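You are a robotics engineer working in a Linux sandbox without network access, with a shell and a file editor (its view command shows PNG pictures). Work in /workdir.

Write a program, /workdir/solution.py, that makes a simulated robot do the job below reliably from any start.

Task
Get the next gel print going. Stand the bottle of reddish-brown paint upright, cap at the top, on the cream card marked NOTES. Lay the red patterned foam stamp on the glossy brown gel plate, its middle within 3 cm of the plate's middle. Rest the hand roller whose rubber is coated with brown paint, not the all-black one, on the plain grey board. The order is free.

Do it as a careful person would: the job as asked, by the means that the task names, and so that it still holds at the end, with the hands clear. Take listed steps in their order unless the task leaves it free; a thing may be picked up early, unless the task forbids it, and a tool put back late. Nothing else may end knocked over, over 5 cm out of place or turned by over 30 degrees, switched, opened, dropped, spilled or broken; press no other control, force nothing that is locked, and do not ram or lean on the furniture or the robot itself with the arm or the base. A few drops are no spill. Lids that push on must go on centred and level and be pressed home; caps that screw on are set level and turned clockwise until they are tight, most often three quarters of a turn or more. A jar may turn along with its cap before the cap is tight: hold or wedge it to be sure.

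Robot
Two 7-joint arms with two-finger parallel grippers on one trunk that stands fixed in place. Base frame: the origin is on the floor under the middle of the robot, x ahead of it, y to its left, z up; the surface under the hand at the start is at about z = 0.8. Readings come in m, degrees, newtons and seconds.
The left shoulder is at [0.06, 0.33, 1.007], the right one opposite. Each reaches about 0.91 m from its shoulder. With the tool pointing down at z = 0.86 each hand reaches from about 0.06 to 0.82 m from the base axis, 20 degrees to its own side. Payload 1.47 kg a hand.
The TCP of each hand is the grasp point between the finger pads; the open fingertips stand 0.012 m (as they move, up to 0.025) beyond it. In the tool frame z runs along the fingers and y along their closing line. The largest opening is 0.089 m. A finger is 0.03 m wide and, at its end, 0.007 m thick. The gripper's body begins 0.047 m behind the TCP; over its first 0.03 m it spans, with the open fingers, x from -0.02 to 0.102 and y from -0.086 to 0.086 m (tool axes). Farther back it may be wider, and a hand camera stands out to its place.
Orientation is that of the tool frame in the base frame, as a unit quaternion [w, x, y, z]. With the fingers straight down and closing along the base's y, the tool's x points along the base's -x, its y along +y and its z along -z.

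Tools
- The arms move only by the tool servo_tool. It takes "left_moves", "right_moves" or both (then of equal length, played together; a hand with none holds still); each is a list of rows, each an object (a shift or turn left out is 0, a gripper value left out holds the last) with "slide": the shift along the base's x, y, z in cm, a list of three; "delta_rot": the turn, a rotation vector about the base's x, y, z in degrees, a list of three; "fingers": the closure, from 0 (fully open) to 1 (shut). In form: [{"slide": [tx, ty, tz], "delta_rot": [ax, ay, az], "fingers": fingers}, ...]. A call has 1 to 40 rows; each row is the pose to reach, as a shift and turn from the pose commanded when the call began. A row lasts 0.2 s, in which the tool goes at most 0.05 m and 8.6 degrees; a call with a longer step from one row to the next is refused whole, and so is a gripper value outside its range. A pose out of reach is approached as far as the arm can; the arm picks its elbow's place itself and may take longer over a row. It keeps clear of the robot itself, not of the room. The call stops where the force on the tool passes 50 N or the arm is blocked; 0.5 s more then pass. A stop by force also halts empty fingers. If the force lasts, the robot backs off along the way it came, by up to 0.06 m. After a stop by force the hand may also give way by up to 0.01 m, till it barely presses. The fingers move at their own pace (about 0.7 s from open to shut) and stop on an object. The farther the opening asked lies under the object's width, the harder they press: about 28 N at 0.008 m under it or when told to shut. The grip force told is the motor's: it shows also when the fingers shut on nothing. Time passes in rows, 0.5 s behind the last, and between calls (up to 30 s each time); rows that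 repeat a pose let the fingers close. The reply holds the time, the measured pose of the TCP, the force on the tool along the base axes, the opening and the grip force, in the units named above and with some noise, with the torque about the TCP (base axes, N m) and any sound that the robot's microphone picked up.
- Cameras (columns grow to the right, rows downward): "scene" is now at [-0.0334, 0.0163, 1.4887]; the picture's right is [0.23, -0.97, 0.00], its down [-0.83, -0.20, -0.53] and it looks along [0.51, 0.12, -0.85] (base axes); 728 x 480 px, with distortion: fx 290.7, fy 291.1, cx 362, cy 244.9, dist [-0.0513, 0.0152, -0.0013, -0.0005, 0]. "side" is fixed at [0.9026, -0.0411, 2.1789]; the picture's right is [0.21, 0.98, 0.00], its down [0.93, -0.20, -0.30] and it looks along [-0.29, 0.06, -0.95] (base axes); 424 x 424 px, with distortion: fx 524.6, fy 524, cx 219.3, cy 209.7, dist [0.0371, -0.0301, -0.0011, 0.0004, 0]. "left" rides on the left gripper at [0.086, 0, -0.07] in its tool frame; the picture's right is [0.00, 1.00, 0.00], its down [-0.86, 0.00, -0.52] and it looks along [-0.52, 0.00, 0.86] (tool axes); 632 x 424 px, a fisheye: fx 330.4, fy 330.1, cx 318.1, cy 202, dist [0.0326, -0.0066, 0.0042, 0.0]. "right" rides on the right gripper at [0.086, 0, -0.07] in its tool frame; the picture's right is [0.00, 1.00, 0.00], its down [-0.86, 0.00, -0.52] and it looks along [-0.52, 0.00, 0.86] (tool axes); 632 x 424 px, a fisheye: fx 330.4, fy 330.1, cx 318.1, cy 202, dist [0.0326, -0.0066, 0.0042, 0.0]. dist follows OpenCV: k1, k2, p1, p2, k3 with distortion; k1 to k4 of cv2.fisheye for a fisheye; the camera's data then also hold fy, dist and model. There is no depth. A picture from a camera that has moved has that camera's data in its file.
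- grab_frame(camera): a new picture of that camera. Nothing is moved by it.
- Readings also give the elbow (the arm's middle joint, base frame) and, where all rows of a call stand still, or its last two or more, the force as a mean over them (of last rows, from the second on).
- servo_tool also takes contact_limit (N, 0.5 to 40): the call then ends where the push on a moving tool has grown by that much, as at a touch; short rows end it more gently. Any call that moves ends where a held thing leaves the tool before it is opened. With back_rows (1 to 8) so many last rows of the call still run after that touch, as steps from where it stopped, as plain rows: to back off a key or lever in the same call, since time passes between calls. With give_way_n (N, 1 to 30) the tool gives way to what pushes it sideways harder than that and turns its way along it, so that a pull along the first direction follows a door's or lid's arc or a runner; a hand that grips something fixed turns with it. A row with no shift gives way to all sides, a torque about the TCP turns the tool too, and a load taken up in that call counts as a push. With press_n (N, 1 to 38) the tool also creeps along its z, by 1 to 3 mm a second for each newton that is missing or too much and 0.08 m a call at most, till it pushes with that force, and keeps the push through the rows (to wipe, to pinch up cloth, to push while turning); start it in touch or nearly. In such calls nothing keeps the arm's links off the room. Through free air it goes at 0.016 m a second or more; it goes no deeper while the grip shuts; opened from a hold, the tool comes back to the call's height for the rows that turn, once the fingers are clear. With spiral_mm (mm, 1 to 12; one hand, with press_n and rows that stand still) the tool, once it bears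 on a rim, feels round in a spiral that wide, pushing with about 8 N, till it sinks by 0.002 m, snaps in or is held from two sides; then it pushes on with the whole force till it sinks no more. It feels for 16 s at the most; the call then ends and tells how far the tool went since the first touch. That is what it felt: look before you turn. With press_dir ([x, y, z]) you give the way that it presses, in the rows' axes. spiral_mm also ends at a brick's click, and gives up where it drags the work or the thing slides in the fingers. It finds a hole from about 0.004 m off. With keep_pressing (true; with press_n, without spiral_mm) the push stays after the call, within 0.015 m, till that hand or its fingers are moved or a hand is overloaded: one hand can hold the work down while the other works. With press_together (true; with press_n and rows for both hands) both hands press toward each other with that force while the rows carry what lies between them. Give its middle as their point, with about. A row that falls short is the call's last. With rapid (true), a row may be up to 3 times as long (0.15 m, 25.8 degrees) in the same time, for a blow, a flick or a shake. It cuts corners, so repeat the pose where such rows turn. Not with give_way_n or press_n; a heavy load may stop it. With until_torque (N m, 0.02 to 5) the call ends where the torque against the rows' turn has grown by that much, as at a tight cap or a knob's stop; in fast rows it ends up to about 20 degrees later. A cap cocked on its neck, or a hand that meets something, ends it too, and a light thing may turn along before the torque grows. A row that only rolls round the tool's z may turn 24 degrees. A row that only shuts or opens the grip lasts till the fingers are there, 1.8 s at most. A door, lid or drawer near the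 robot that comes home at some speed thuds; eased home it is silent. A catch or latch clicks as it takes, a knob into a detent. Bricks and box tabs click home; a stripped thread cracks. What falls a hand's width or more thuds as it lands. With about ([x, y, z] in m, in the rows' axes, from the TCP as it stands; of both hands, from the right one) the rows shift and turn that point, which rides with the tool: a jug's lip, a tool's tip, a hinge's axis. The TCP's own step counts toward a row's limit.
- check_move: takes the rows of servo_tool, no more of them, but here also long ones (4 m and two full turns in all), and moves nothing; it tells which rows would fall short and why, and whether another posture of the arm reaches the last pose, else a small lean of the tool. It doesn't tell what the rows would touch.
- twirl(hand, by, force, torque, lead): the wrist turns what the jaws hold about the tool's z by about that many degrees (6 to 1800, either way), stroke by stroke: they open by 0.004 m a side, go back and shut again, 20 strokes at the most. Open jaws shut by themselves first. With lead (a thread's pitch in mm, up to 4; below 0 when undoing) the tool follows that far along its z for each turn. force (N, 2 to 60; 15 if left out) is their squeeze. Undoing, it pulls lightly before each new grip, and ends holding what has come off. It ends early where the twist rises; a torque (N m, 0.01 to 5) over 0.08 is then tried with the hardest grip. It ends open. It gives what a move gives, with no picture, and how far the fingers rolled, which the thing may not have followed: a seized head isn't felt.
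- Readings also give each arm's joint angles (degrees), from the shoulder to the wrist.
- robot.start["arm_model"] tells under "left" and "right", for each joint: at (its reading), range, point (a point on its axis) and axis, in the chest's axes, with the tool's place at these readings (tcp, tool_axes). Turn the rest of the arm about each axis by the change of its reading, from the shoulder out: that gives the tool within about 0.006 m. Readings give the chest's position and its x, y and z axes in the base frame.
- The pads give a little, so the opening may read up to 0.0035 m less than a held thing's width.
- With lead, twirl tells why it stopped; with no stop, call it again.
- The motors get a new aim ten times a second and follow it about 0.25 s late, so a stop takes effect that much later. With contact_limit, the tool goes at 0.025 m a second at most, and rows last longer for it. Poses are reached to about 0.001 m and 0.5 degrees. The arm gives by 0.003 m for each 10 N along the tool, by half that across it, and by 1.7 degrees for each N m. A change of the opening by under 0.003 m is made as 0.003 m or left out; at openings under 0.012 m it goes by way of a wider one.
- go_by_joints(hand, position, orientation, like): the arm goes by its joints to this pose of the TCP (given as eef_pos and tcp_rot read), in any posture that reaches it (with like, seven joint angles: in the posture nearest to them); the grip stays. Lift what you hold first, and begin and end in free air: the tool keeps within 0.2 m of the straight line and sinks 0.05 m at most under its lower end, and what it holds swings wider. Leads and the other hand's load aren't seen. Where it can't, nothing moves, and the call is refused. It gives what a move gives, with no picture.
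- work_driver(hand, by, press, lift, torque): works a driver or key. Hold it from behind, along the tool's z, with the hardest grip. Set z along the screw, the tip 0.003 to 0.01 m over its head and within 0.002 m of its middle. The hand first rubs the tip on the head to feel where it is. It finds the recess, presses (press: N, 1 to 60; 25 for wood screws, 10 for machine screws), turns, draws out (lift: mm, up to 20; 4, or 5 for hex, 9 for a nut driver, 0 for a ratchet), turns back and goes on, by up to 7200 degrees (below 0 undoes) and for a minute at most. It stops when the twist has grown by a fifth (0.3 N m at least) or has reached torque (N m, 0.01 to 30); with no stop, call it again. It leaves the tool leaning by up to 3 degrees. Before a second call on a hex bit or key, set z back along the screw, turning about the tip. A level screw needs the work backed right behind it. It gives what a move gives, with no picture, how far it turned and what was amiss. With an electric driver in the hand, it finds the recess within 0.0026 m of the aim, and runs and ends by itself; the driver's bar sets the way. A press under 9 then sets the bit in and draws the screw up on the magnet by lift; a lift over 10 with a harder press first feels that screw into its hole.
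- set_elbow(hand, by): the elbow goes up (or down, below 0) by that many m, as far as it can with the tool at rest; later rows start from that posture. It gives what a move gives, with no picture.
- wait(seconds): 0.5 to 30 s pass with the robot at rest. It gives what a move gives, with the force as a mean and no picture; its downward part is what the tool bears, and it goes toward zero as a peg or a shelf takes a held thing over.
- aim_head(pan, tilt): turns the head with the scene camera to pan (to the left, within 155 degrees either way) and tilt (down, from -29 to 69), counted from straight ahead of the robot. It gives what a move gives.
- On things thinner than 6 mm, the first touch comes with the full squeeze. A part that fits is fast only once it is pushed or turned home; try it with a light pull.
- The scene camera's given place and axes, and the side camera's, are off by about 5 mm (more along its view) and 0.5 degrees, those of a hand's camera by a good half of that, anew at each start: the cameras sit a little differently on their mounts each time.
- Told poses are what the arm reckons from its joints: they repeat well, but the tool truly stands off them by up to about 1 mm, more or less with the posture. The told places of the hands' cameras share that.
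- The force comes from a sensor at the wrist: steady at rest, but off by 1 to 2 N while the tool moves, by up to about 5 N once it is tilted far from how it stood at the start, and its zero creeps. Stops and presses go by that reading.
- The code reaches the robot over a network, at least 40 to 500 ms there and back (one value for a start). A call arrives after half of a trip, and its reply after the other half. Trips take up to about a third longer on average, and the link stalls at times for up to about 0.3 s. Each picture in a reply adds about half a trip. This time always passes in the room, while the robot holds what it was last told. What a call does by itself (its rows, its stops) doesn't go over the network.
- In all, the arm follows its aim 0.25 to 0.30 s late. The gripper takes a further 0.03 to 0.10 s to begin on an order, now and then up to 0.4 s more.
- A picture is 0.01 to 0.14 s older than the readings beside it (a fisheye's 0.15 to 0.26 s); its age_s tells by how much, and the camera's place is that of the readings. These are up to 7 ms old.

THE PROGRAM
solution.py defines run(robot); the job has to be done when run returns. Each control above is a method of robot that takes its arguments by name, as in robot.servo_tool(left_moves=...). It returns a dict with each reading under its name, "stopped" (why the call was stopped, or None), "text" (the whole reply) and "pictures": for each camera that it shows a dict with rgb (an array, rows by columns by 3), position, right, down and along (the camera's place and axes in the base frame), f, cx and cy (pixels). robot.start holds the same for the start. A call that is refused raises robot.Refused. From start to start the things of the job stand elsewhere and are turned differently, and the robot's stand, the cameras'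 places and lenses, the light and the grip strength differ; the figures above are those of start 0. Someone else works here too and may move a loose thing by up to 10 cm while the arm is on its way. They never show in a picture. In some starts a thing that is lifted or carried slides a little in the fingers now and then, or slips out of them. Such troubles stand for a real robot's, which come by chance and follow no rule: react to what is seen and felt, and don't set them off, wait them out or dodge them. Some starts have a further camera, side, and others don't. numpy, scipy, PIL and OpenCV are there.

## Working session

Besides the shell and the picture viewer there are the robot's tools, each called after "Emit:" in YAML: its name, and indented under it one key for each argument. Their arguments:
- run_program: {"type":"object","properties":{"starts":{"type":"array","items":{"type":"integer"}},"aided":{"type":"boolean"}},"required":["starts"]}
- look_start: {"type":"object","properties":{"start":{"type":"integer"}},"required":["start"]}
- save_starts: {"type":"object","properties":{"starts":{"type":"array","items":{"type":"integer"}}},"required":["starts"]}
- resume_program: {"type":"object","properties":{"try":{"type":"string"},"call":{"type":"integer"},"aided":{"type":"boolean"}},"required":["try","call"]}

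Start 0 reads:
clock: 0.0
left_eef_pos: [0.4445, 0.2392, 1.0804]
left_tcp_rot: [0.002, 0.002, 1.0, 0.001]
left_ft_force: [0.0, 0.0, 0.0]
left_wrist_torque: [0.0, 0.0, 0.0]
left_grip_width: 0.0889
left_finger_force: 0.1
left_joint angles: [64.5, -23.1, -41.3, 114.6, -15.3, 83.4, -152.8]
left_elbow: [0.0579, 0.416, 1.292]
right_eef_pos: [0.4386, -0.1483, 1.0187]
right_tcp_rot: [0.0, 0.001, 1.0, 0.0]
right_ft_force: [0.0, 0.0, 0.0]
right_wrist_torque: [0.0, 0.0, 0.0]
right_grip_width: 0.0889
right_finger_force: 0.1
right_joint angles: [83.3, -18.7, -50.9, 119.8, -15.2, 72.8, -141.4]
right_elbow: [0.0932, -0.3969, 1.2947]
chest position: [-0.0, -0.0, 1.0069]
chest axes: [[1.0, -0.0002, 0.0], [0.0002, 1.0, 0.0], [0.0, 0.0, 1.0]]
head pan, tilt: [13.3, 58.2]
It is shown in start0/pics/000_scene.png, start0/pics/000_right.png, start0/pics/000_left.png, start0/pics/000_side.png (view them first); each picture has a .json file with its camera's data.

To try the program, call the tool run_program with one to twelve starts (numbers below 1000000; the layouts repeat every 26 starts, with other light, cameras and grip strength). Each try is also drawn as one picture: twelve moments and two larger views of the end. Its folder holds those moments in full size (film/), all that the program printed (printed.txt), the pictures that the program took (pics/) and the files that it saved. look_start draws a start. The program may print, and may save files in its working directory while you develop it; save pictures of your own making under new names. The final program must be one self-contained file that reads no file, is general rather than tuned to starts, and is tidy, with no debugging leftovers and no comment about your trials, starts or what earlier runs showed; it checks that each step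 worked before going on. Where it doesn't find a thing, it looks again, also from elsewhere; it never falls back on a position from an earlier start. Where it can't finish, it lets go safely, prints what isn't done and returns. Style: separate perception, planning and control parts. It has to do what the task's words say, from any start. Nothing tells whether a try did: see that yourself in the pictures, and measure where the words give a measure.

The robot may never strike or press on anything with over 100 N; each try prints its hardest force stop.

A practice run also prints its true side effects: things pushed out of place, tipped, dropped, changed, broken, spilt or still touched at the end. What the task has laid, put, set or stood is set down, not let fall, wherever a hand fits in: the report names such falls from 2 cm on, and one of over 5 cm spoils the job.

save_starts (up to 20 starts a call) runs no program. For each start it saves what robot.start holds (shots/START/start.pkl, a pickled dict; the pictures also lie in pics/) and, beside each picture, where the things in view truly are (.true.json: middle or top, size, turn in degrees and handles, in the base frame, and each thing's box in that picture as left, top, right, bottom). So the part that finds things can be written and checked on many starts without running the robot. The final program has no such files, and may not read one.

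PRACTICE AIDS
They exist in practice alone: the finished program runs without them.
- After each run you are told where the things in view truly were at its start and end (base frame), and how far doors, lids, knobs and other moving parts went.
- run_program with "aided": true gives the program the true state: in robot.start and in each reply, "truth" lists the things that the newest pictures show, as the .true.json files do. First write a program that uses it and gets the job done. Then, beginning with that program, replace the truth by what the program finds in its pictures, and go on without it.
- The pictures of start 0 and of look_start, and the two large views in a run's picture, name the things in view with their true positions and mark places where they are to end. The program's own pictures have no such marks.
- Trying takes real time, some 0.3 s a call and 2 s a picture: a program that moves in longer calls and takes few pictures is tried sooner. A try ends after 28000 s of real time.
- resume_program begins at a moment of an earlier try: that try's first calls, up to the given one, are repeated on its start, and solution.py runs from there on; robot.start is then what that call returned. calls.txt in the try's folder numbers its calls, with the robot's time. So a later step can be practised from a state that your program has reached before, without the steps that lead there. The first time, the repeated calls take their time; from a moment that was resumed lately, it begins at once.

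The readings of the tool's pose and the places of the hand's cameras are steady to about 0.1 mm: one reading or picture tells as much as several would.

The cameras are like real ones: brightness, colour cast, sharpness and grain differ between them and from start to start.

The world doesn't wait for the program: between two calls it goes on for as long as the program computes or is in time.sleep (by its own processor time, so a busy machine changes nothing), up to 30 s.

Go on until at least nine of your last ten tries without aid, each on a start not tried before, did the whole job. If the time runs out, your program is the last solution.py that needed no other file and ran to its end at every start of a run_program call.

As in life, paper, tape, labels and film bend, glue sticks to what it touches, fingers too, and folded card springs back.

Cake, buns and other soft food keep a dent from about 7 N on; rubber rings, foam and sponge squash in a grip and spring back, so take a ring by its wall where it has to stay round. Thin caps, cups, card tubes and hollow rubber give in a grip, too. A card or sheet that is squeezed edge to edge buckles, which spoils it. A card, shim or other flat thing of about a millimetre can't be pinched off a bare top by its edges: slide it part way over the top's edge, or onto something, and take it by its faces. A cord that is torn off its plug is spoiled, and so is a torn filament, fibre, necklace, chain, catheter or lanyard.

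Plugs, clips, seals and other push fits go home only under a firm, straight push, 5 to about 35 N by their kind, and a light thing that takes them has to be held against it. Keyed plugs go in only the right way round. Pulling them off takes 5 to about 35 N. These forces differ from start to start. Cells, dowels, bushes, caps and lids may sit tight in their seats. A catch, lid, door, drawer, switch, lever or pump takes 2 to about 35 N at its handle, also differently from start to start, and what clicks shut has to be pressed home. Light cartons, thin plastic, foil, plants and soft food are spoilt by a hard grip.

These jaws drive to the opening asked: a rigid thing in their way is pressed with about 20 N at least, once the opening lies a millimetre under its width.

```bash
cd /workdir; ls -laR . | head -50; cat start0/pics/*.json; nproc; free -g; python3 -c "import cv2, scipy, numpy; print(cv2.__version__, scipy.__version__, numpy.__version__)"; pip list 2>/dev/null
```

```text
.:
total 16
drwxr-xr-x  4 agent agent 4096 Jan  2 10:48 .
drwxr-xr-x 22 root  root  4096 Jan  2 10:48 ..
drwxr-xr-x  2 agent agent 4096 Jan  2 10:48 pics
drwxr-xr-x  3 agent agent 4096 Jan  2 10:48 start0

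./pics:
total 8
drwxr-xr-x 2 agent agent 4096 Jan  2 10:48 .
drwxr-xr-x 4 agent agent 4096 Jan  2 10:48 ..

./start0:
total 12
drwxr-xr-x 3 agent agent 4096 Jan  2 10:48 .
drwxr-xr-x 4 agent agent 4096 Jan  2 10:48 ..
drwxr-xr-x 2 agent agent 4096 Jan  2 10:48 pics

./start0/pics:
total 1632
drwxr-xr-x 2 agent agent   4096 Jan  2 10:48 .
drwxr-xr-x 3 agent agent   4096 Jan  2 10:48 ..
-rw-r--r-- 1 agent agent    266 Jan  1  1970 000_left.json
-rw-r--r-- 1 agent agent 418069 Jan  1  1970 000_left.png
-rw-r--r-- 1 agent agent    266 Jan  1  1970 000_right.json
-rw-r--r-- 1 agent agent 382765 Jan  1  1970 000_right.png
-rw-r--r-- 1 agent agent    276 Jan  1  1970 000_scene.json
-rw-r--r-- 1 agent agent 534633 Jan  1  1970 000_scene.png
-rw-r--r-- 1 agent agent    274 Jan  1  1970 000_side.json
-rw-r--r-- 1 agent agent 299625 Jan  1  1970 000_side.png
{"position": [0.357, 0.239, 1.1499], "right": [0.0026, 1.0, 0.0017], "down": [0.8538, -0.0032, 0.5206], "along": [0.5206, 0.0001, -0.8538], "f": 330.4, "cx": 318.1, "cy": 202.0, "fy": 330.1, "dist": [0.0326, -0.0066, 0.0042, 0.0], "model": "fisheye", "age_s": 0.204}{"position": [0.353, -0.1476, 1.088], "right": [0.0004, 1.0, 0.0001], "down": [0.855, -0.0004, 0.5188], "along": [0.5188, -0.0001, -0.855], "f": 330.4, "cx": 318.1, "cy": 202.0, "fy": 330.1, "dist": [0.0326, -0.0066, 0.0042, 0.0], "model": "fisheye", "age_s": 0.182}{"position": [-0.0334, 0.0163, 1.4887], "right": [0.2305, -0.9731, 0.0], "down": [-0.8271, -0.1959, -0.5268], "along": [0.5126, 0.1214, -0.85], "f": 290.7, "cx": 362.0, "cy": 244.9, "fy": 291.1, "dist": [-0.0513, 0.0152, -0.0013, -0.0005, 0], "model": "radial", "age_s": 0.03}{"position": [0.9026, -0.0411, 2.1789], "right": [0.2112, 0.9774, 0.0], "down": [0.9334, -0.2017, -0.2967], "along": [-0.29, 0.0627,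 -0.955], "f": 524.6, "cx": 219.3, "cy": 209.7, "fy": 524.0, "dist": [0.0371, -0.0301, -0.0011, 0.0004, 0], "model": "radial", "age_s": 0.022}2
               total        used        free      shared  buff/cache   available
Mem:               3           0           3           0           0           3
Swap:              0           0           0
4.12.0 1.16.1 2.3.5
```

View /workdir/start0/pics/000_scene.png

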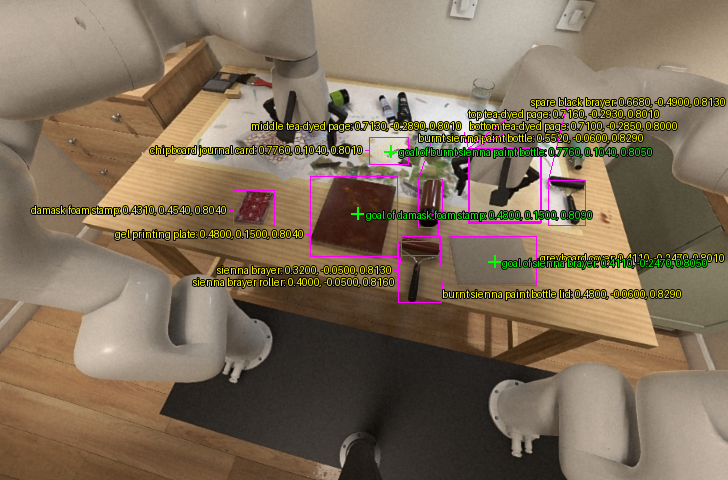

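View /workdir/start0/pics/000_right.png

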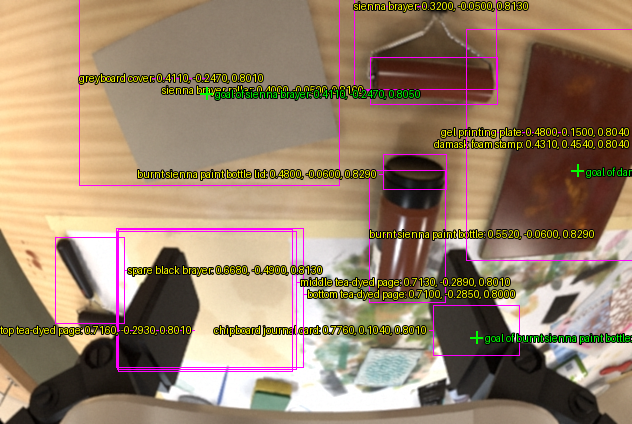

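View /workdir/start0/pics/000_left.png

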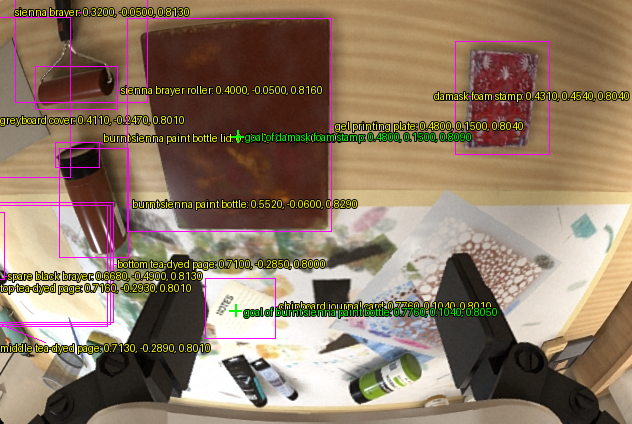

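View /workdir/start0/pics/000_side.png

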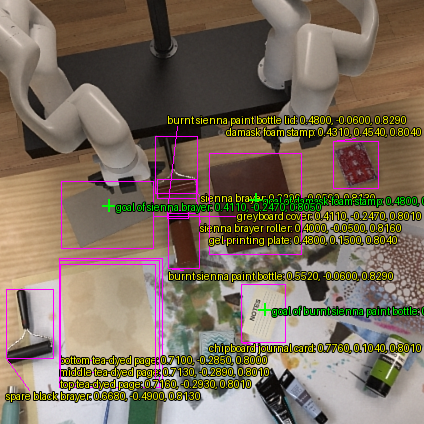

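Emit:
save_starts:
  starts: [0,1,2,3,4,5,6,7,8,9,10,11,12]

```text
shots/0: start.pkl, pics/000_scene.true.json, pics/000_right.true.json, pics/000_left.true.json, pics/000_side.true.json
shots/1: start.pkl, pics/000_scene.true.json, pics/000_right.true.json, pics/000_left.true.json, pics/000_side.true.json
shots/2: start.pkl, pics/000_scene.true.json, pics/000_right.true.json, pics/000_left.true.json, pics/000_side.true.json
shots/3: start.pkl, pics/000_scene.true.json, pics/000_right.true.json, pics/000_left.true.json, pics/000_side.true.json
shots/4: start.pkl, pics/000_scene.true.json, pics/000_right.true.json, pics/000_left.true.json, pics/000_side.true.json
shots/5: start.pkl, pics/000_scene.true.json, pics/000_right.true.json, pics/000_left.true.json, pics/000_side.true.json
shots/6: start.pkl, pics/000_scene.true.json, pics/000_right.true.json, pics/000_left.true.json, pics/000_side.true.json
shots/7: start.pkl, pics/000_scene.true.json, pics/000_right.true.json, pics/000_left.true.json, pics/000_side.true.json
shots/8: start.pkl, pics/000_scene.true.json, pics/000_right.true.json, pics/000_left.true.json, pics/000_side.true.json
shots/9: start.pkl, pics/000_scene.true.json, pics/000_right.true.json, pics/000_left.true.json, pics/000_side.true.json
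shots/10: start.pkl, pics/000_scene.true.json, pics/000_right.true.json, pics/000_left.true.json, pics/000_side.true.json
shots/11: start.pkl, pics/000_scene.true.json, pics/000_right.true.json, pics/000_left.true.json, pics/000_side.true.json
shots/12: start.pkl, pics/000_scene.true.json, pics/000_right.true.json, pics/000_left.true.json, pics/000_side.true.json
```

```bash
cd /workdir; ls shots/0 shots/0/pics; cat shots/0/pics/000_scene.true.json; python3 -c "
import pickle
d=pickle.load(open('shots/0/start.pkl','rb'))
for k,v in d.items():
    if k=='pictures':
        for c,p in v.items(): print(c,{a:(b if a!='rgb' else b.shape) for a,b in p.items()})
    else: print(k,repr(v))
"
```

```text
shots/0:
pics
start.pkl

shots/0/pics:
000_left.json
000_left.png
000_left.true.json
000_right.json
000_right.png
000_right.true.json
000_scene.json
000_scene.png
000_scene.true.json
000_side.json
000_side.png
000_side.true.json
{"time_s": 0.0, "things": [{"name": "burnt sienna paint bottle", "centre": [0.552, -0.06, 0.829], "size": [0.058, 0.058, 0.135], "yaw": -90.0, "tilt": 90, "foot_top_z": [0.793, 0.865], "box": [418, 179, 442, 219]}, {"name": "chipboard journal card", "centre": [0.776, 0.104, 0.801], "size": [0.127, 0.076, 0.002], "yaw": 148.0, "tilt": 0, "foot_top_z": [0.8, 0.802], "box": [369, 137, 408, 164]}, {"name": "damask foam stamp", "centre": [0.431, 0.454, 0.804], "size": [0.088, 0.117, 0.008], "yaw": 95.0, "tilt": 0, "foot_top_z": [0.8, 0.808], "box": [233, 190, 274, 225]}, {"name": "gel plate face", "top": [0.48, 0.15, 0.809], "size": [0.203, 0.254], "yaw": -90.0}, {"name": "sienna brayer", "centre": [0.32, -0.05, 0.813], "size": [0.118, 0.164, 0.022], "yaw": -90.0, "tilt": 2, "foot_top_z": [0.799, 0.827], "box": [398, 241, 441, 302]}, {"name": "greyboard cover",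 "centre": [0.411, -0.247, 0.801], "size": [0.148, 0.21, 0.002], "yaw": 13.0, "tilt": 0, "foot_top_z": [0.8, 0.802], "box": [449, 236, 536, 285]}, {"name": "burnt sienna paint bottle lid", "centre": [0.48, -0.06, 0.829], "handles": [[0.478, -0.088, 0.836]], "moves": "turns", "axis": [0.0, -0.26, -0.97], "pivot": [0.484, -0.034, 0.822], "now": 0.0, "shut_open": [0.0, 150.0], "box": [418, 214, 438, 227]}, {"name": "sienna brayer roller", "centre": [0.4, -0.05, 0.816], "moves": "turns", "axis": [0.0, -1.0, 0.0], "pivot": [0.4, -0.05, 0.816], "now": -2.6, "shut_open": [0.0, 360.0], "box": [401, 236, 440, 255]}, {"name": "gel printing plate", "centre": [0.48, 0.15, 0.804], "size": [0.202, 0.253, 0.009], "yaw": -90.0, "tilt": 0, "foot_top_z": [0.8, 0.809], "box": [310, 176, 397, 256]}, {"name": "bottom tea-dyed page", "centre": [0.71, -0.285, 0.8], "corners": [[0.853, -0.388, 0.8], [0.846, -0.172, 0.8], [0.567, -0.182, 0.8], [0.574, -0.398, 0.801]], "top_z": 0.801, "own_corners": [[0.567, -0.182, 0.8], [0.574, -0.398, 0.801], [0.853, -0.388, 0.8], [0.846, -0.172, 0.8]], "lies_open": 1.0, "box": [469, 150, 541, 222]}, {"name": "middle tea-dyed page", "centre": [0.713, -0.289, 0.801], "corners": [[0.851, -0.398, 0.8], [0.853, -0.182, 0.801], [0.574, -0.18, 0.8], [0.573, -0.396, 0.801]], "top_z": 0.801, "own_corners": [[0.574, -0.18, 0.8], [0.573, -0.396, 0.801], [0.851, -0.398, 0.8], [0.853, -0.182, 0.801]], "lies_open": 1.0, "box": [468, 149, 540, 221]}, {"name": "top tea-dyed page", "centre": [0.716, -0.293, 0.801], "corners": [[0.861, -0.193, 0.801], [0.582, -0.178, 0.801], [0.571, -0.394, 0.801], [0.85, -0.408, 0.801]], "top_z": 0.802, "own_corners": [[0.582, -0.178, 0.801], [0.571, -0.394, 0.801], [0.85, -0.408, 0.801], [0.861, -0.193, 0.801]], "lies_open": 1.0, "box": [468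, 148, 540, 223]}, {"name": "spare black brayer", "centre": [0.668, -0.49, 0.813], "size": [0.118, 0.164, 0.022], "yaw": -87.0, "tilt": 2, "foot_top_z": [0.8, 0.827], "box": [548, 180, 585, 225]}]}stopped None
text 'clock: 0.0\nleft_eef_pos: [0.4445, 0.2392, 1.0804]\nleft_tcp_rot: [0.002, 0.002, 1.0, 0.001]\nleft_ft_force: [0.0, 0.0, 0.0]\nleft_wrist_torque: [0.0, 0.0, 0.0]\nleft_grip_width: 0.0889\nleft_finger_force: 0.1\nleft_joint angles: [64.5, -23.1, -41.3, 114.6, -15.3, 83.4, -152.8]\nleft_elbow: [0.0579, 0.416, 1.292]\nright_eef_pos: [0.4386, -0.1483, 1.0187]\nright_tcp_rot: [0.0, 0.001, 1.0, 0.0]\nright_ft_force: [0.0, 0.0, 0.0]\nright_wrist_torque: [0.0, 0.0, 0.0]\nright_grip_width: 0.0889\nright_finger_force: 0.1\nright_joint angles: [83.3, -18.7, -50.9, 119.8, -15.2, 72.8, -141.4]\nright_elbow: [0.0932, -0.3969, 1.2947]\nchest position: [-0.0, -0.0, 1.0069]\nchest axes: [[1.0, -0.0002, 0.0], [0.0002, 1.0, 0.0], [0.0, 0.0, 1.0]]\nhead pan, tilt: [13.3, 58.2]'
clock 0.0
left_eef_pos [0.4445, 0.2392, 1.0804]
left_tcp_rot [0.002, 0.002, 1.0, 0.001]
left_ft_force [0.0, 0.0, 0.0]
left_wrist_torque [0.0, 0.0, 0.0]
left_grip_width 0.0889
left_finger_force 0.1
left_joint angles [64.5, -23.1, -41.3, 114.6, -15.3, 83.4, -152.8]
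left_elbow [0.0579, 0.416, 1.292]
right_eef_pos [0.4386, -0.1483, 1.0187]
right_tcp_rot [0.0, 0.001, 1.0, 0.0]
right_ft_force [0.0, 0.0, 0.0]
right_wrist_torque [0.0, 0.0, 0.0]
right_grip_width 0.0889
right_finger_force 0.1
right_joint angles [83.3, -18.7, -50.9, 119.8, -15.2, 72.8, -141.4]
right_elbow [0.0932, -0.3969, 1.2947]
chest position [-0.0, -0.0, 1.0069]
chest axes [[1.0, -0.0002, 0.0], [0.0002, 1.0, 0.0], [0.0, 0.0, 1.0]]
head pan, tilt [13.3, 58.2]
scene {'position': array([-0.0334,  0.0163,  1.4887]), 'right': array([ 0.2305, -0.9731,  0.    ]), 'down': array([-0.8271, -0.1959, -0.5268]), 'along': array([ 0.5126,  0.1214, -0.85  ]), 'f': 290.7, 'cx': 362.0, 'cy': 244.9, 'fy': 291.1, 'dist': array([-0.0513,  0.0152, -0.0013, -0.0005,  0.    ]), 'model': 'radial', 'age_s': 0.03, 'rgb': (480, 728, 3)}
right {'position': array([ 0.353 , -0.1476,  1.088 ]), 'right': array([4.e-04, 1.e+00, 1.e-04]), 'down': array([ 8.550e-01, -4.000e-04,  5.188e-01]), 'along': array([ 5.188e-01, -1.000e-04, -8.550e-01]), 'f': 330.4, 'cx': 318.1, 'cy': 202.0, 'fy': 330.1, 'dist': array([ 0.0326, -0.0066,  0.0042,  0.    ]), 'model': 'fisheye', 'age_s': 0.182, 'rgb': (424, 632, 3)}
left {'position': array([0.357 , 0.239 , 1.1499]), 'right': array([0.0026, 1.    , 0.0017]), 'down': array([ 0.8538, -0.0032,  0.5206]), 'along': array([ 5.206e-01,  1.000e-04, -8.538e-01]), 'f': 330.4, 'cx': 318.1, 'cy': 202.0, 'fy': 330.1, 'dist': array([ 0.0326, -0.0066,  0.0042,  0.    ]), 'model': 'fisheye', 'age_s': 0.204, 'rgb': (424, 632, 3)}
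side {'position': array([ 0.9026, -0.0411,  2.1789]), 'right': array([0.2112, 0.9774, 0.    ]), 'down': array([ 0.9334, -0.2017, -0.2967]), 'along': array([-0.29  ,  0.0627, -0.955 ]), 'f': 524.6, 'cx': 219.3, 'cy': 209.7, 'fy': 524.0, 'dist': array([ 0.0371, -0.0301, -0.0011,  0.0004,  0.    ]), 'model': 'radial', 'age_s': 0.022, 'rgb': (424, 424, 3)}
arm_model {'left': {'at': [64.54, -23.12, -41.33, 114.56, -15.28, 83.35, -152.82], 'range': [[-175.0, 175.0], [-116.0, 118.0], [-175.0, 175.0], [-3.0, 181.0], [-175.0, 175.0], [-95.0, 178.0], [-175.0, 175.0]], 'point': [[0.06, 0.33, 0.0], [0.06, 0.33, 0.0], [0.0105, 0.4339, 0.2695], [0.0574, 0.416, 0.285], [0.3765, 0.2738, 0.3202], [0.3765, 0.2738, 0.3202], [0.4443, 0.239, 0.2233]], 'axis': [[0.0, 0.0, -1.0], [0.9029, 0.4298, 0.0], [0.1688, -0.3545, -0.9197], [0.417, 0.8711, -0.2593], [-0.8824, 0.4564, 0.1141], [0.4596, 0.8881, 0.0026], [-0.0027, -0.0015, 1.0]], 'slides': [False, False, False, False, False, False, False], 'tcp': [0.4447, 0.2392, 0.0735], 'tool_axes': [[-1.0, 0.0033, -0.0027], [0.0033, 1.0, 0.0015], [0.0027, 0.0015, -1.0]]}, 'right': {'at': [83.29, -18.74, -50.91, 119.84, -15.15, 72.8, -141.44], 'range': [[-175.0, 175.0], [-116.0, 118.0], [-175.0, 175.0], [-3.0, 181.0], [-175.0, 175.0], [-95.0, 178.0], [-175.0, 175.0]], 'point': [[0.06, -0.33, 0.0], [0.06, -0.33, 0.0], [0.049, -0.4235, 0.2775], [0.0931, -0.3971, 0.2881], [0.3791, -0.1956, 0.2584], [0.3791, -0.1956, 0.2584], [0.4387, -0.1483, 0.1614]], 'axis': [[0.0, 0.0, 1.0], [-0.9932, 0.1168, 0.0], [-0.0375, -0.3191, 0.947], [-0.5404, 0.8036, 0.2494], [0.7478, 0.5946, -0.2954], [-0.6224, 0.7827, -0.0004], [0.0005, 0.0, -1.0]], 'slides': [False, False, False, False, False, False, False], 'tcp': [0.4388, -0.1483, 0.0116], 'tool_axes': [[-1.0, 0.0012, -0.0005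], [0.0012, 1.0, 0.0], [0.0005, 0.0, -1.0]]}}
```

```bash
cd /workdir; mkdir -p tools view; cat > tools/summ.py <<'E'
import pickle,json,sys,glob,os
import numpy as np
for s in sorted(int(x) for x in os.listdir('shots')):
    d=pickle.load(open(f'shots/{s}/start.pkl','rb'))
    th={}
    for f in glob.glob(f'shots/{s}/pics/*.true.json'):
        for t in json.load(open(f))['things']: th[t['name']]=t
    print('==',s,list(d['pictures']),d['left_eef_pos'],d['right_eef_pos'],d['head pan, tilt'],d['chest position'],d['chest axes'][0], d['pictures']['scene']['rgb'].shape, d['pictures']['left']['rgb'].shape)
    for n in sorted(th):
        t=th[n]
        if 'page' in n and 'top' not in n: continue
        if 'face' in n or 'roller' in n: continue
        print('   ',n[:28].ljust(28),t.get('centre'),t.get('size'),t.get('yaw'),t.get('tilt'))
E
python3 tools/summ.py
```

```text
== 0 ['scene', 'right', 'left', 'side'] [0.4445, 0.2392, 1.0804] [0.4386, -0.1483, 1.0187] [13.3, 58.2] [-0.0, -0.0, 1.0069] [1.0, -0.0002, 0.0] (480, 728, 3) (424, 632, 3)
    burnt sienna paint bottle    [0.552, -0.06, 0.829] [0.058, 0.058, 0.135] -90.0 90
    burnt sienna paint bottle li [0.48, -0.06, 0.829] None None None
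    chipboard journal card       [0.776, 0.104, 0.801] [0.127, 0.076, 0.002] 148.0 0
    damask foam stamp            [0.431, 0.454, 0.804] [0.088, 0.117, 0.008] 95.0 0
    gel printing plate           [0.48, 0.15, 0.804] [0.202, 0.253, 0.009] -90.0 0
    greyboard cover              [0.411, -0.247, 0.801] [0.148, 0.21, 0.002] 13.0 0
    sienna brayer                [0.32, -0.05, 0.813] [0.118, 0.164, 0.022] -90.0 2
    spare black brayer           [0.668, -0.49, 0.813] [0.118, 0.164, 0.022] -87.0 2
    top tea-dyed page            [0.716, -0.293, 0.801] None None None
== 1 ['scene', 'right', 'left', 'side'] [0.4125, 0.2108, 1.0413] [0.4216, -0.1903, 1.0781] [5.5, 45.9] [0.0, -0.0, 1.007] [1.0, -0.0002, 0.0] (480, 728, 3) (424, 632, 3)
    burnt sienna paint bottle    [0.602, -0.11, 0.829] [0.058, 0.058, 0.135] -90.0 90
    burnt sienna paint bottle li [0.53, -0.11, 0.829] None None None
    chipboard journal card       [0.802, 0.107, 0.801] [0.127, 0.076, 0.002] -28.0 0
    damask foam stamp            [0.399, 0.396, 0.804] [0.088, 0.117, 0.008] 106.0 0
    gel printing plate           [0.53, 0.1, 0.804] [0.202, 0.253, 0.009] -90.0 0
    greyboard cover              [0.415, -0.286, 0.801] [0.148, 0.21, 0.002] -62.0 0
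    sienna brayer                [0.37, -0.1, 0.813] [0.118, 0.164, 0.022] -90.0 2
== 2 ['scene', 'right', 'left', 'side'] [0.4106, 0.2142, 1.0287] [0.4269, -0.1801, 1.0556] [-4.6, 49.9] [-0.0001, 0.0, 1.0071] [1.0, -0.0002, 0.0] (480, 728, 3) (424, 632, 3)
    burnt sienna paint bottle    [0.602, -0.11, 0.829] [0.058, 0.058, 0.135] -90.0 90
    burnt sienna paint bottle li [0.53, -0.11, 0.829] None None None
    chipboard journal card       [0.857, 0.066, 0.801] [0.127, 0.076, 0.002] 58.0 0
    damask foam stamp            [0.433, 0.358, 0.804] [0.088, 0.117, 0.008] -146.0 0
    gel printing plate           [0.53, 0.1, 0.804] [0.202, 0.253, 0.009] -90.0 0
    greyboard cover              [0.456, -0.346, 0.801] [0.148, 0.21, 0.002] -94.0 0
    sienna brayer                [0.388, -0.145, 0.813] [0.118, 0.164, 0.022] -132.0 2
== 3 ['scene', 'right', 'left', 'side'] [0.3486, 0.1764, 1.1095] [0.4437, -0.132, 1.0106] [8.8, 49.7] [-0.0001, -0.0, 1.007] [1.0, 0.0, 0.0] (480, 728, 3) (424, 632, 3)
    burnt sienna paint bottle    [0.553, -0.06, 0.829] [0.058, 0.058, 0.135] -90.0 90
    burnt sienna paint bottle li [0.48, -0.06, 0.829] None None None
    chipboard journal card       [0.752, 0.133, 0.801] [0.127, 0.076, 0.002] -108.0 0
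    damask foam stamp            [0.328, 0.484, 0.804] [0.088, 0.117, 0.008] 87.0 0
    gel printing plate           [0.48, 0.15, 0.804] [0.202, 0.253, 0.009] -90.0 0
    greyboard cover              [0.406, -0.311, 0.801] [0.148, 0.21, 0.002] -122.0 0
    sienna brayer                [0.369, -0.08, 0.813] [0.118, 0.164, 0.022] -46.0 2
    top tea-dyed page            [0.716, -0.293, 0.801] None None None
== 4 ['scene', 'right', 'left', 'side'] [0.4042, 0.2257, 1.0791] [0.3667, -0.1362, 1.1094] [-0.7, 56.7] [0.0001, 0.0002, 1.007] [1.0, -0.0002, 0.0] (480, 728, 3) (424, 632, 3)
    burnt sienna paint bottle    [0.552, -0.06, 0.829] [0.058, 0.058, 0.135] -90.0 90
    burnt sienna paint bottle li [0.48, -0.06, 0.829] None None None
    chipboard journal card       [0.794, 0.094, 0.801] [0.127, 0.076, 0.002] 5.0 0
    damask foam stamp            [0.448, 0.378, 0.804] [0.088, 0.117, 0.008] 80.0 0
    gel printing plate           [0.48, 0.15, 0.804] [0.202, 0.253, 0.009] -90.0 0
    greyboard cover              [0.369, -0.184, 0.801] [0.148, 0.21, 0.002] -16.0 0
    sienna brayer                [0.32, -0.05, 0.814] [0.118, 0.164, 0.022] -90.0 3
== 5 ['scene', 'right', 'left', 'side'] [0.479, 0.3414, 1.031] [0.3719, -0.1233, 1.0685] [12.3, 54.2] [-0.0, 0.0001, 1.007] [1.0, -0.0002, 0.0] (480, 728, 3) (424, 632, 3)
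    burnt sienna paint bottle    [0.552, -0.06, 0.829] [0.058, 0.058, 0.135] -90.0 90
    burnt sienna paint bottle li [0.48, -0.06, 0.829] None None None
    chipboard journal card       [0.764, 0.179, 0.801] [0.127, 0.076, 0.002] -18.0 0
    damask foam stamp            [0.455, 0.558, 0.804] [0.088, 0.117, 0.008] -50.0 0
    gel printing plate           [0.48, 0.15, 0.804] [0.202, 0.253, 0.009] -90.0 0
    greyboard cover              [0.39, -0.236, 0.801] [0.148, 0.21, 0.002] -158.0 0
    pebble stencil               [0.758, 0.462, 0.801] None None None
    sienna brayer                [0.372, -0.056, 0.813] [0.118, 0.164, 0.022] 72.0 2
    small teal and brown print   [0.793, 0.351, 0.8] None None None
== 6 ['scene', 'right', 'left', 'side'] [0.4128, 0.2094, 1.0381] [0.353, -0.1691, 1.0982] [12.2, 63.5] [-0.0001, -0.0002, 1.0071] [1.0, 0.0, 0.0] (480, 728, 3) (424, 632, 3)
    burnt sienna paint bottle    [0.603, -0.06, 0.829] [0.058, 0.058, 0.135] -90.0 90
    burnt sienna paint bottle li [0.53, -0.06, 0.829] None None None
    chipboard journal card       [0.756, -0.04, 0.801] [0.127, 0.076, 0.002] -61.0 0
    damask foam stamp            [0.515, 0.51, 0.804] [0.088, 0.117, 0.008] -29.0 0
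    gel printing plate           [0.53, 0.15, 0.804] [0.202, 0.253, 0.009] -90.0 0
    greyboard cover              [0.43, -0.333, 0.801] [0.148, 0.21, 0.002] -118.0 0
    sienna brayer                [0.412, -0.088, 0.813] [0.118, 0.164, 0.022] -19.0 2
== 7 ['scene', 'right', 'left', 'side'] [0.3693, 0.1302, 1.0844] [0.4322, -0.1668, 1.0598] [-6.2, 53.6] [0.0002, 0.0003, 1.0069] [1.0, -0.0002, 0.0] (480, 728, 3) (424, 632, 3)
    burnt sienna paint bottle    [0.502, -0.11, 0.829] [0.058, 0.058, 0.135] -90.0 90
    burnt sienna paint bottle li [0.43, -0.11, 0.829] None None None
    chipboard journal card       [0.667, 0.129, 0.801] [0.127, 0.076, 0.002] -149.0 0
    damask foam stamp            [0.408, 0.465, 0.804] [0.088, 0.117, 0.008] 101.0 0
    gel printing plate           [0.43, 0.1, 0.804] [0.202, 0.253, 0.009] -90.0 0
    greyboard cover              [0.339, -0.476, 0.801] [0.148, 0.21, 0.002] -2.0 0
    sienna brayer                [0.357, -0.266, 0.813] [0.118, 0.164, 0.022] 33.0 2
    top tea-dyed page            [0.666, -0.343, 0.801] None None None
== 8 ['scene', 'right', 'left', 'side'] [0.4034, 0.2271, 1.0385] [0.4239, -0.1845, 1.0398] [-10.9, 52.9] [-0.0001, 0.0001, 1.007] [1.0, -0.0002, 0.0] (480, 728, 3) (424, 632, 3)
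    burnt sienna paint bottle    [0.552, -0.06, 0.829] [0.058, 0.058, 0.135] -90.0 90
    burnt sienna paint bottle li [0.48, -0.06, 0.829] None None None
    chipboard journal card       [0.777, 0.14, 0.801] [0.127, 0.076, 0.002] -5.0 0
    damask foam stamp            [0.34, 0.345, 0.804] [0.088, 0.117, 0.008] 126.0 0
    gel printing plate           [0.48, 0.15, 0.804] [0.202, 0.253, 0.009] -90.0 0
    greyboard cover              [0.395, -0.343, 0.801] [0.148, 0.21, 0.002] -105.0 0
    sienna brayer                [0.32, -0.05, 0.813] [0.118, 0.164, 0.022] -90.0 2
    spare black brayer           [0.668, -0.49, 0.813] [0.118, 0.164, 0.022] -87.0 2
    top tea-dyed page            [0.716, -0.293, 0.801] None None None
== 9 ['scene', 'right', 'left', 'side'] [0.4426, 0.1334, 1.0162] [0.5202, -0.3093, 1.0317] [-5.0, 51.1] [-0.0002, 0.0001, 1.0071] [1.0, -0.0002, 0.0] (480, 728, 3) (424, 632, 3)
    burnt sienna paint bottle    [0.602, -0.16, 0.829] [0.058, 0.058, 0.135] -90.0 90
    burnt sienna paint bottle li [0.53, -0.16, 0.829] None None None
    chipboard journal card       [0.777, -0.1, 0.801] [0.127, 0.076, 0.002] -87.0 0
    damask foam stamp            [0.501, 0.371, 0.804] [0.088, 0.117, 0.008] -75.0 0
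    gel printing plate           [0.53, 0.05, 0.804] [0.202, 0.253, 0.009] -90.0 0
    greyboard cover              [0.465, -0.356, 0.801] [0.148, 0.21, 0.002] 18.0 0
    sienna brayer                [0.375, -0.127, 0.813] [0.118, 0.164, 0.022] -91.0 2
    spare black brayer           [0.718, -0.59, 0.813] [0.118, 0.164, 0.022] -87.0 2
    top tea-dyed page            [0.766, -0.393, 0.801] None None None
== 10 ['scene', 'right', 'left', 'side'] [0.4102, 0.2138, 1.0899] [0.4247, -0.1838, 1.025] [9.2, 55.1] [0.0001, 0.0001, 1.0071] [1.0, -0.0002, 0.0] (480, 728, 3) (424, 632, 3)
    burnt sienna paint bottle    [0.552, -0.11, 0.829] [0.058, 0.058, 0.135] -90.0 90
    burnt sienna paint bottle li [0.48, -0.11, 0.829] None None None
    chipboard journal card       [0.809, 0.056, 0.801] [0.127, 0.076, 0.002] 12.0 0
    damask foam stamp            [0.403, 0.519, 0.804] [0.088, 0.117, 0.008] 127.0 0
    gel printing plate           [0.48, 0.1, 0.804] [0.202, 0.253, 0.009] -90.0 0
    greyboard cover              [0.45, -0.32, 0.801] [0.148, 0.21, 0.002] 80.0 0
    sienna brayer                [0.342, -0.107, 0.813] [0.118, 0.164, 0.022] -80.0 2
    top tea-dyed page            [0.716, -0.343, 0.801] None None None
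== 11 ['scene', 'right', 'left', 'side'] [0.3934, 0.2439, 1.0827] [0.4377, -0.151, 1.0621] [4.3, 59.6] [0.0001, -0.0001, 1.0068] [1.0, -0.0002, 0.0] (480, 728, 3) (424, 632, 3)
    burnt sienna paint bottle    [0.552, -0.06, 0.829] [0.058, 0.058, 0.135] -90.0 90
    burnt sienna paint bottle li [0.48, -0.06, 0.829] None None None
    chipboard journal card       [0.7, 0.074, 0.801] [0.127, 0.076, 0.002] 78.0 0
    damask foam stamp            [0.365, 0.552, 0.804] [0.088, 0.117, 0.008] 93.0 0
    gel printing plate           [0.48, 0.15, 0.804] [0.202, 0.253, 0.009] -90.0 0
    greyboard cover              [0.407, -0.343, 0.801] [0.148, 0.21, 0.002] -88.0 0
    sienna brayer                [0.366, -0.099, 0.813] [0.118, 0.164, 0.022] 53.0 2
    top tea-dyed page            [0.716, -0.293, 0.801] None None None
== 12 ['scene', 'right', 'left', 'side'] [0.4052, 0.2244, 1.0389] [0.3696, -0.1298, 1.0945] [-1.3, 53.5] [-0.0001, -0.0, 1.007] [1.0, -0.0002, 0.0] (480, 728, 3) (424, 632, 3)
    burnt sienna paint bottle    [0.552, -0.11, 0.829] [0.058, 0.058, 0.135] -90.0 90
    burnt sienna paint bottle li [0.48, -0.11, 0.829] None None None
    chipboard journal card       [0.739, 0.071, 0.801] [0.127, 0.076, 0.002] 11.0 0
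    damask foam stamp            [0.415, 0.494, 0.804] [0.088, 0.117, 0.008] -92.0 0
    gel printing plate           [0.48, 0.1, 0.804] [0.202, 0.253, 0.009] -90.0 0
    greyboard cover              [0.432, -0.372, 0.801] [0.148, 0.21, 0.002] -135.0 0
    sienna brayer                [0.32, -0.1, 0.813] [0.118, 0.164, 0.022] -90.0 2
```

```bash
cd /workdir; cat > tools/mont.py <<'E'
import pickle,sys,cv2,numpy as np
cam=sys.argv[1]; ss=[int(x) for x in sys.argv[3:]]; nc=int(sys.argv[2])
ims=[]
for s in ss:
    d=pickle.load(open(f'shots/{s}/start.pkl','rb'))
    if cam in d['pictures']:
        im=d['pictures'][cam]['rgb'][:,:,::-1].copy()
        cv2.putText(im,str(s),(5,25),0,1,(0,255,0),2); ims.append(im)
h=max(i.shape[0] for i in ims); w=max(i.shape[1] for i in ims)
nr=-(-len(ims)//nc)
M=np.zeros((h*nr,w*nc,3),np.uint8)
for k,im in enumerate(ims): M[k//nc*h:k//nc*h+im.shape[0],k%nc*w:k%nc*w+im.shape[1]]=im
cv2.imwrite(f'view/m_{cam}.png',M)
E
python3 tools/mont.py scene 2 0 1 2 3 4 5
```

```text
(no output)
```

View /workdir/view/m_scene.png

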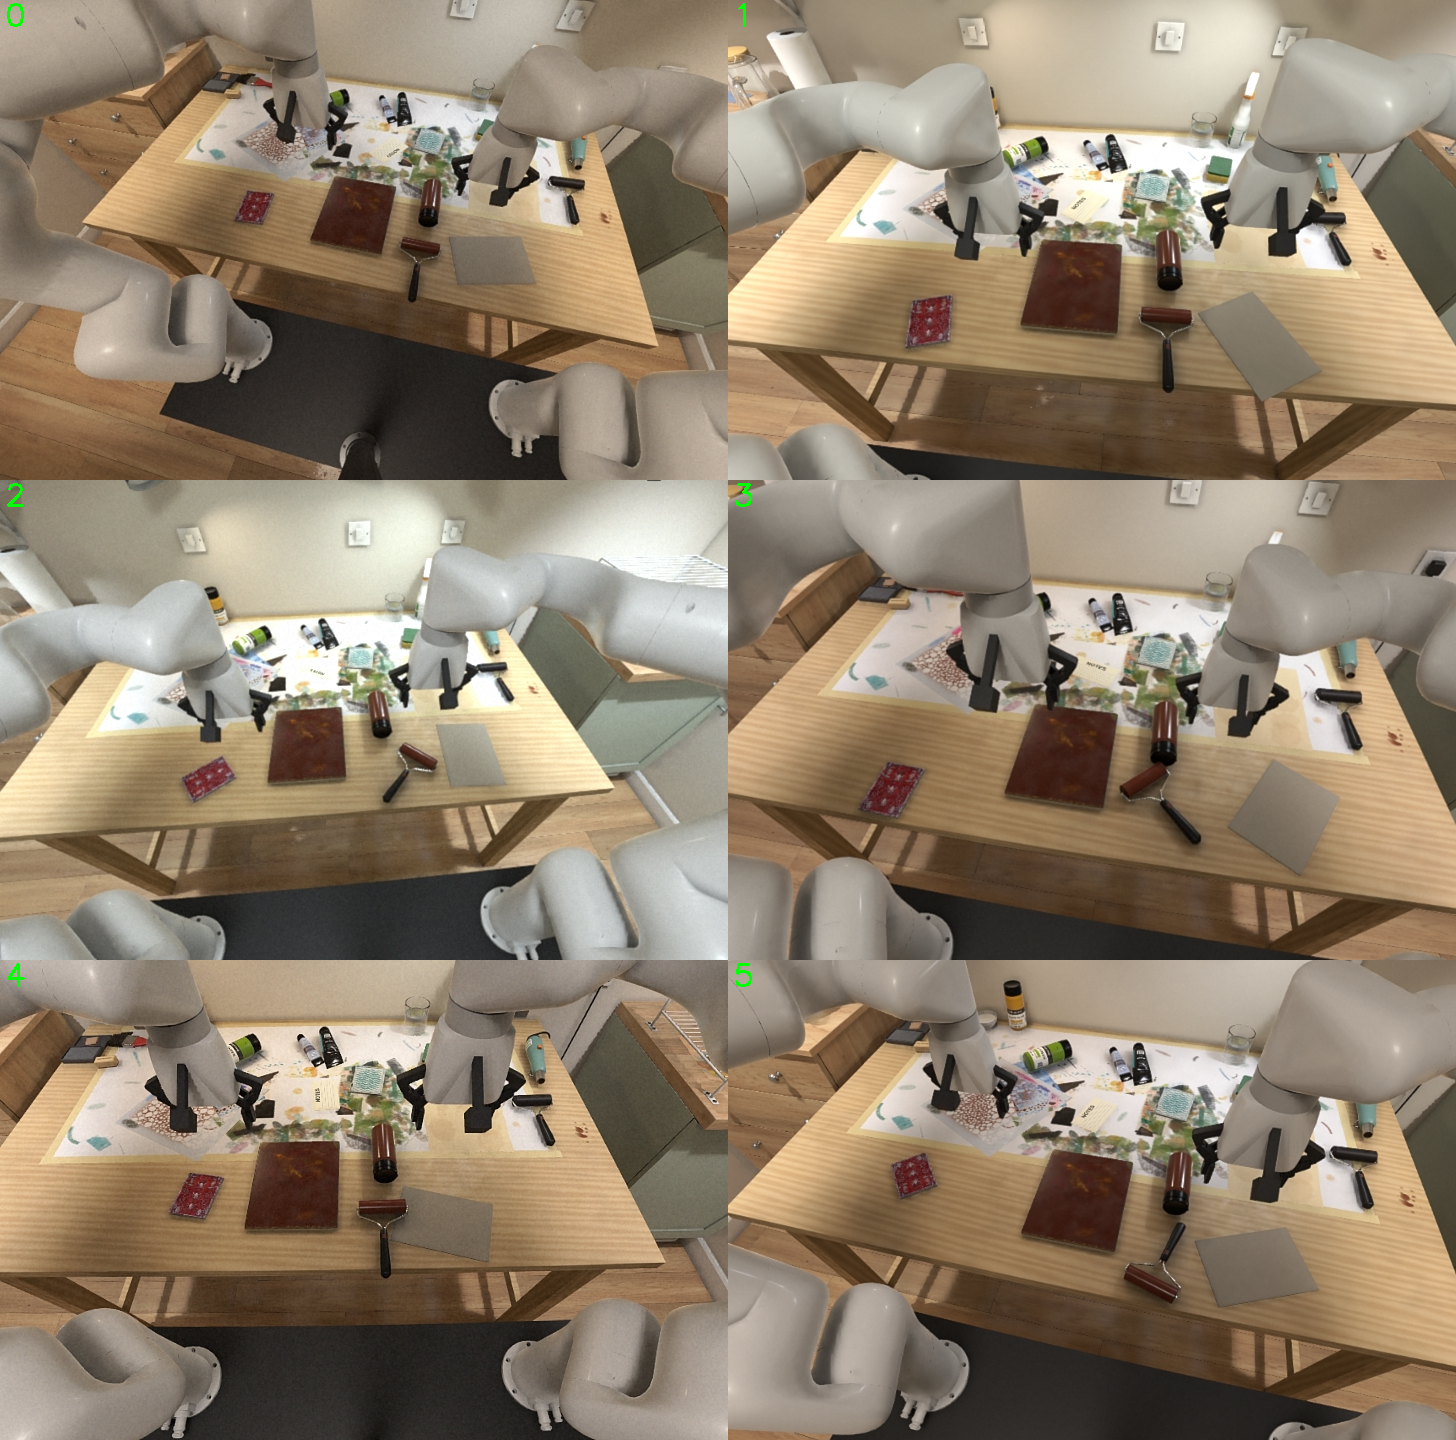

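Emit:
save_starts:
  starts: [13,14,15,16,17,18,19,20,21,22,23,24,25]

```text
shots/13: start.pkl, pics/000_scene.true.json, pics/000_right.true.json, pics/000_left.true.json, pics/000_side.true.json
shots/14: start.pkl, pics/000_scene.true.json, pics/000_right.true.json, pics/000_left.true.json, pics/000_side.true.json
shots/15: start.pkl, pics/000_scene.true.json, pics/000_right.true.json, pics/000_left.true.json, pics/000_side.true.json
shots/16: start.pkl, pics/000_scene.true.json, pics/000_right.true.json, pics/000_left.true.json, pics/000_side.true.json
shots/17: start.pkl, pics/000_scene.true.json, pics/000_right.true.json, pics/000_left.true.json, pics/000_side.true.json
shots/18: start.pkl, pics/000_scene.true.json, pics/000_right.true.json, pics/000_left.true.json, pics/000_side.true.json
shots/19: start.pkl, pics/000_scene.true.json, pics/000_right.true.json, pics/000_left.true.json, pics/000_side.true.json
shots/20: start.pkl, pics/000_scene.true.json, pics/000_right.true.json, pics/000_left.true.json, pics/000_side.true.json
shots/21: start.pkl, pics/000_scene.true.json, pics/000_right.true.json, pics/000_left.true.json, pics/000_side.true.json
shots/22: start.pkl, pics/000_scene.true.json, pics/000_right.true.json, pics/000_left.true.json, pics/000_side.true.json
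shots/23: start.pkl, pics/000_scene.true.json, pics/000_right.true.json, pics/000_left.true.json, pics/000_side.true.json
shots/24: start.pkl, pics/000_scene.true.json, pics/000_right.true.json, pics/000_left.true.json, pics/000_side.true.json
shots/25: start.pkl, pics/000_scene.true.json, pics/000_right.true.json, pics/000_left.true.json, pics/000_side.true.json
```

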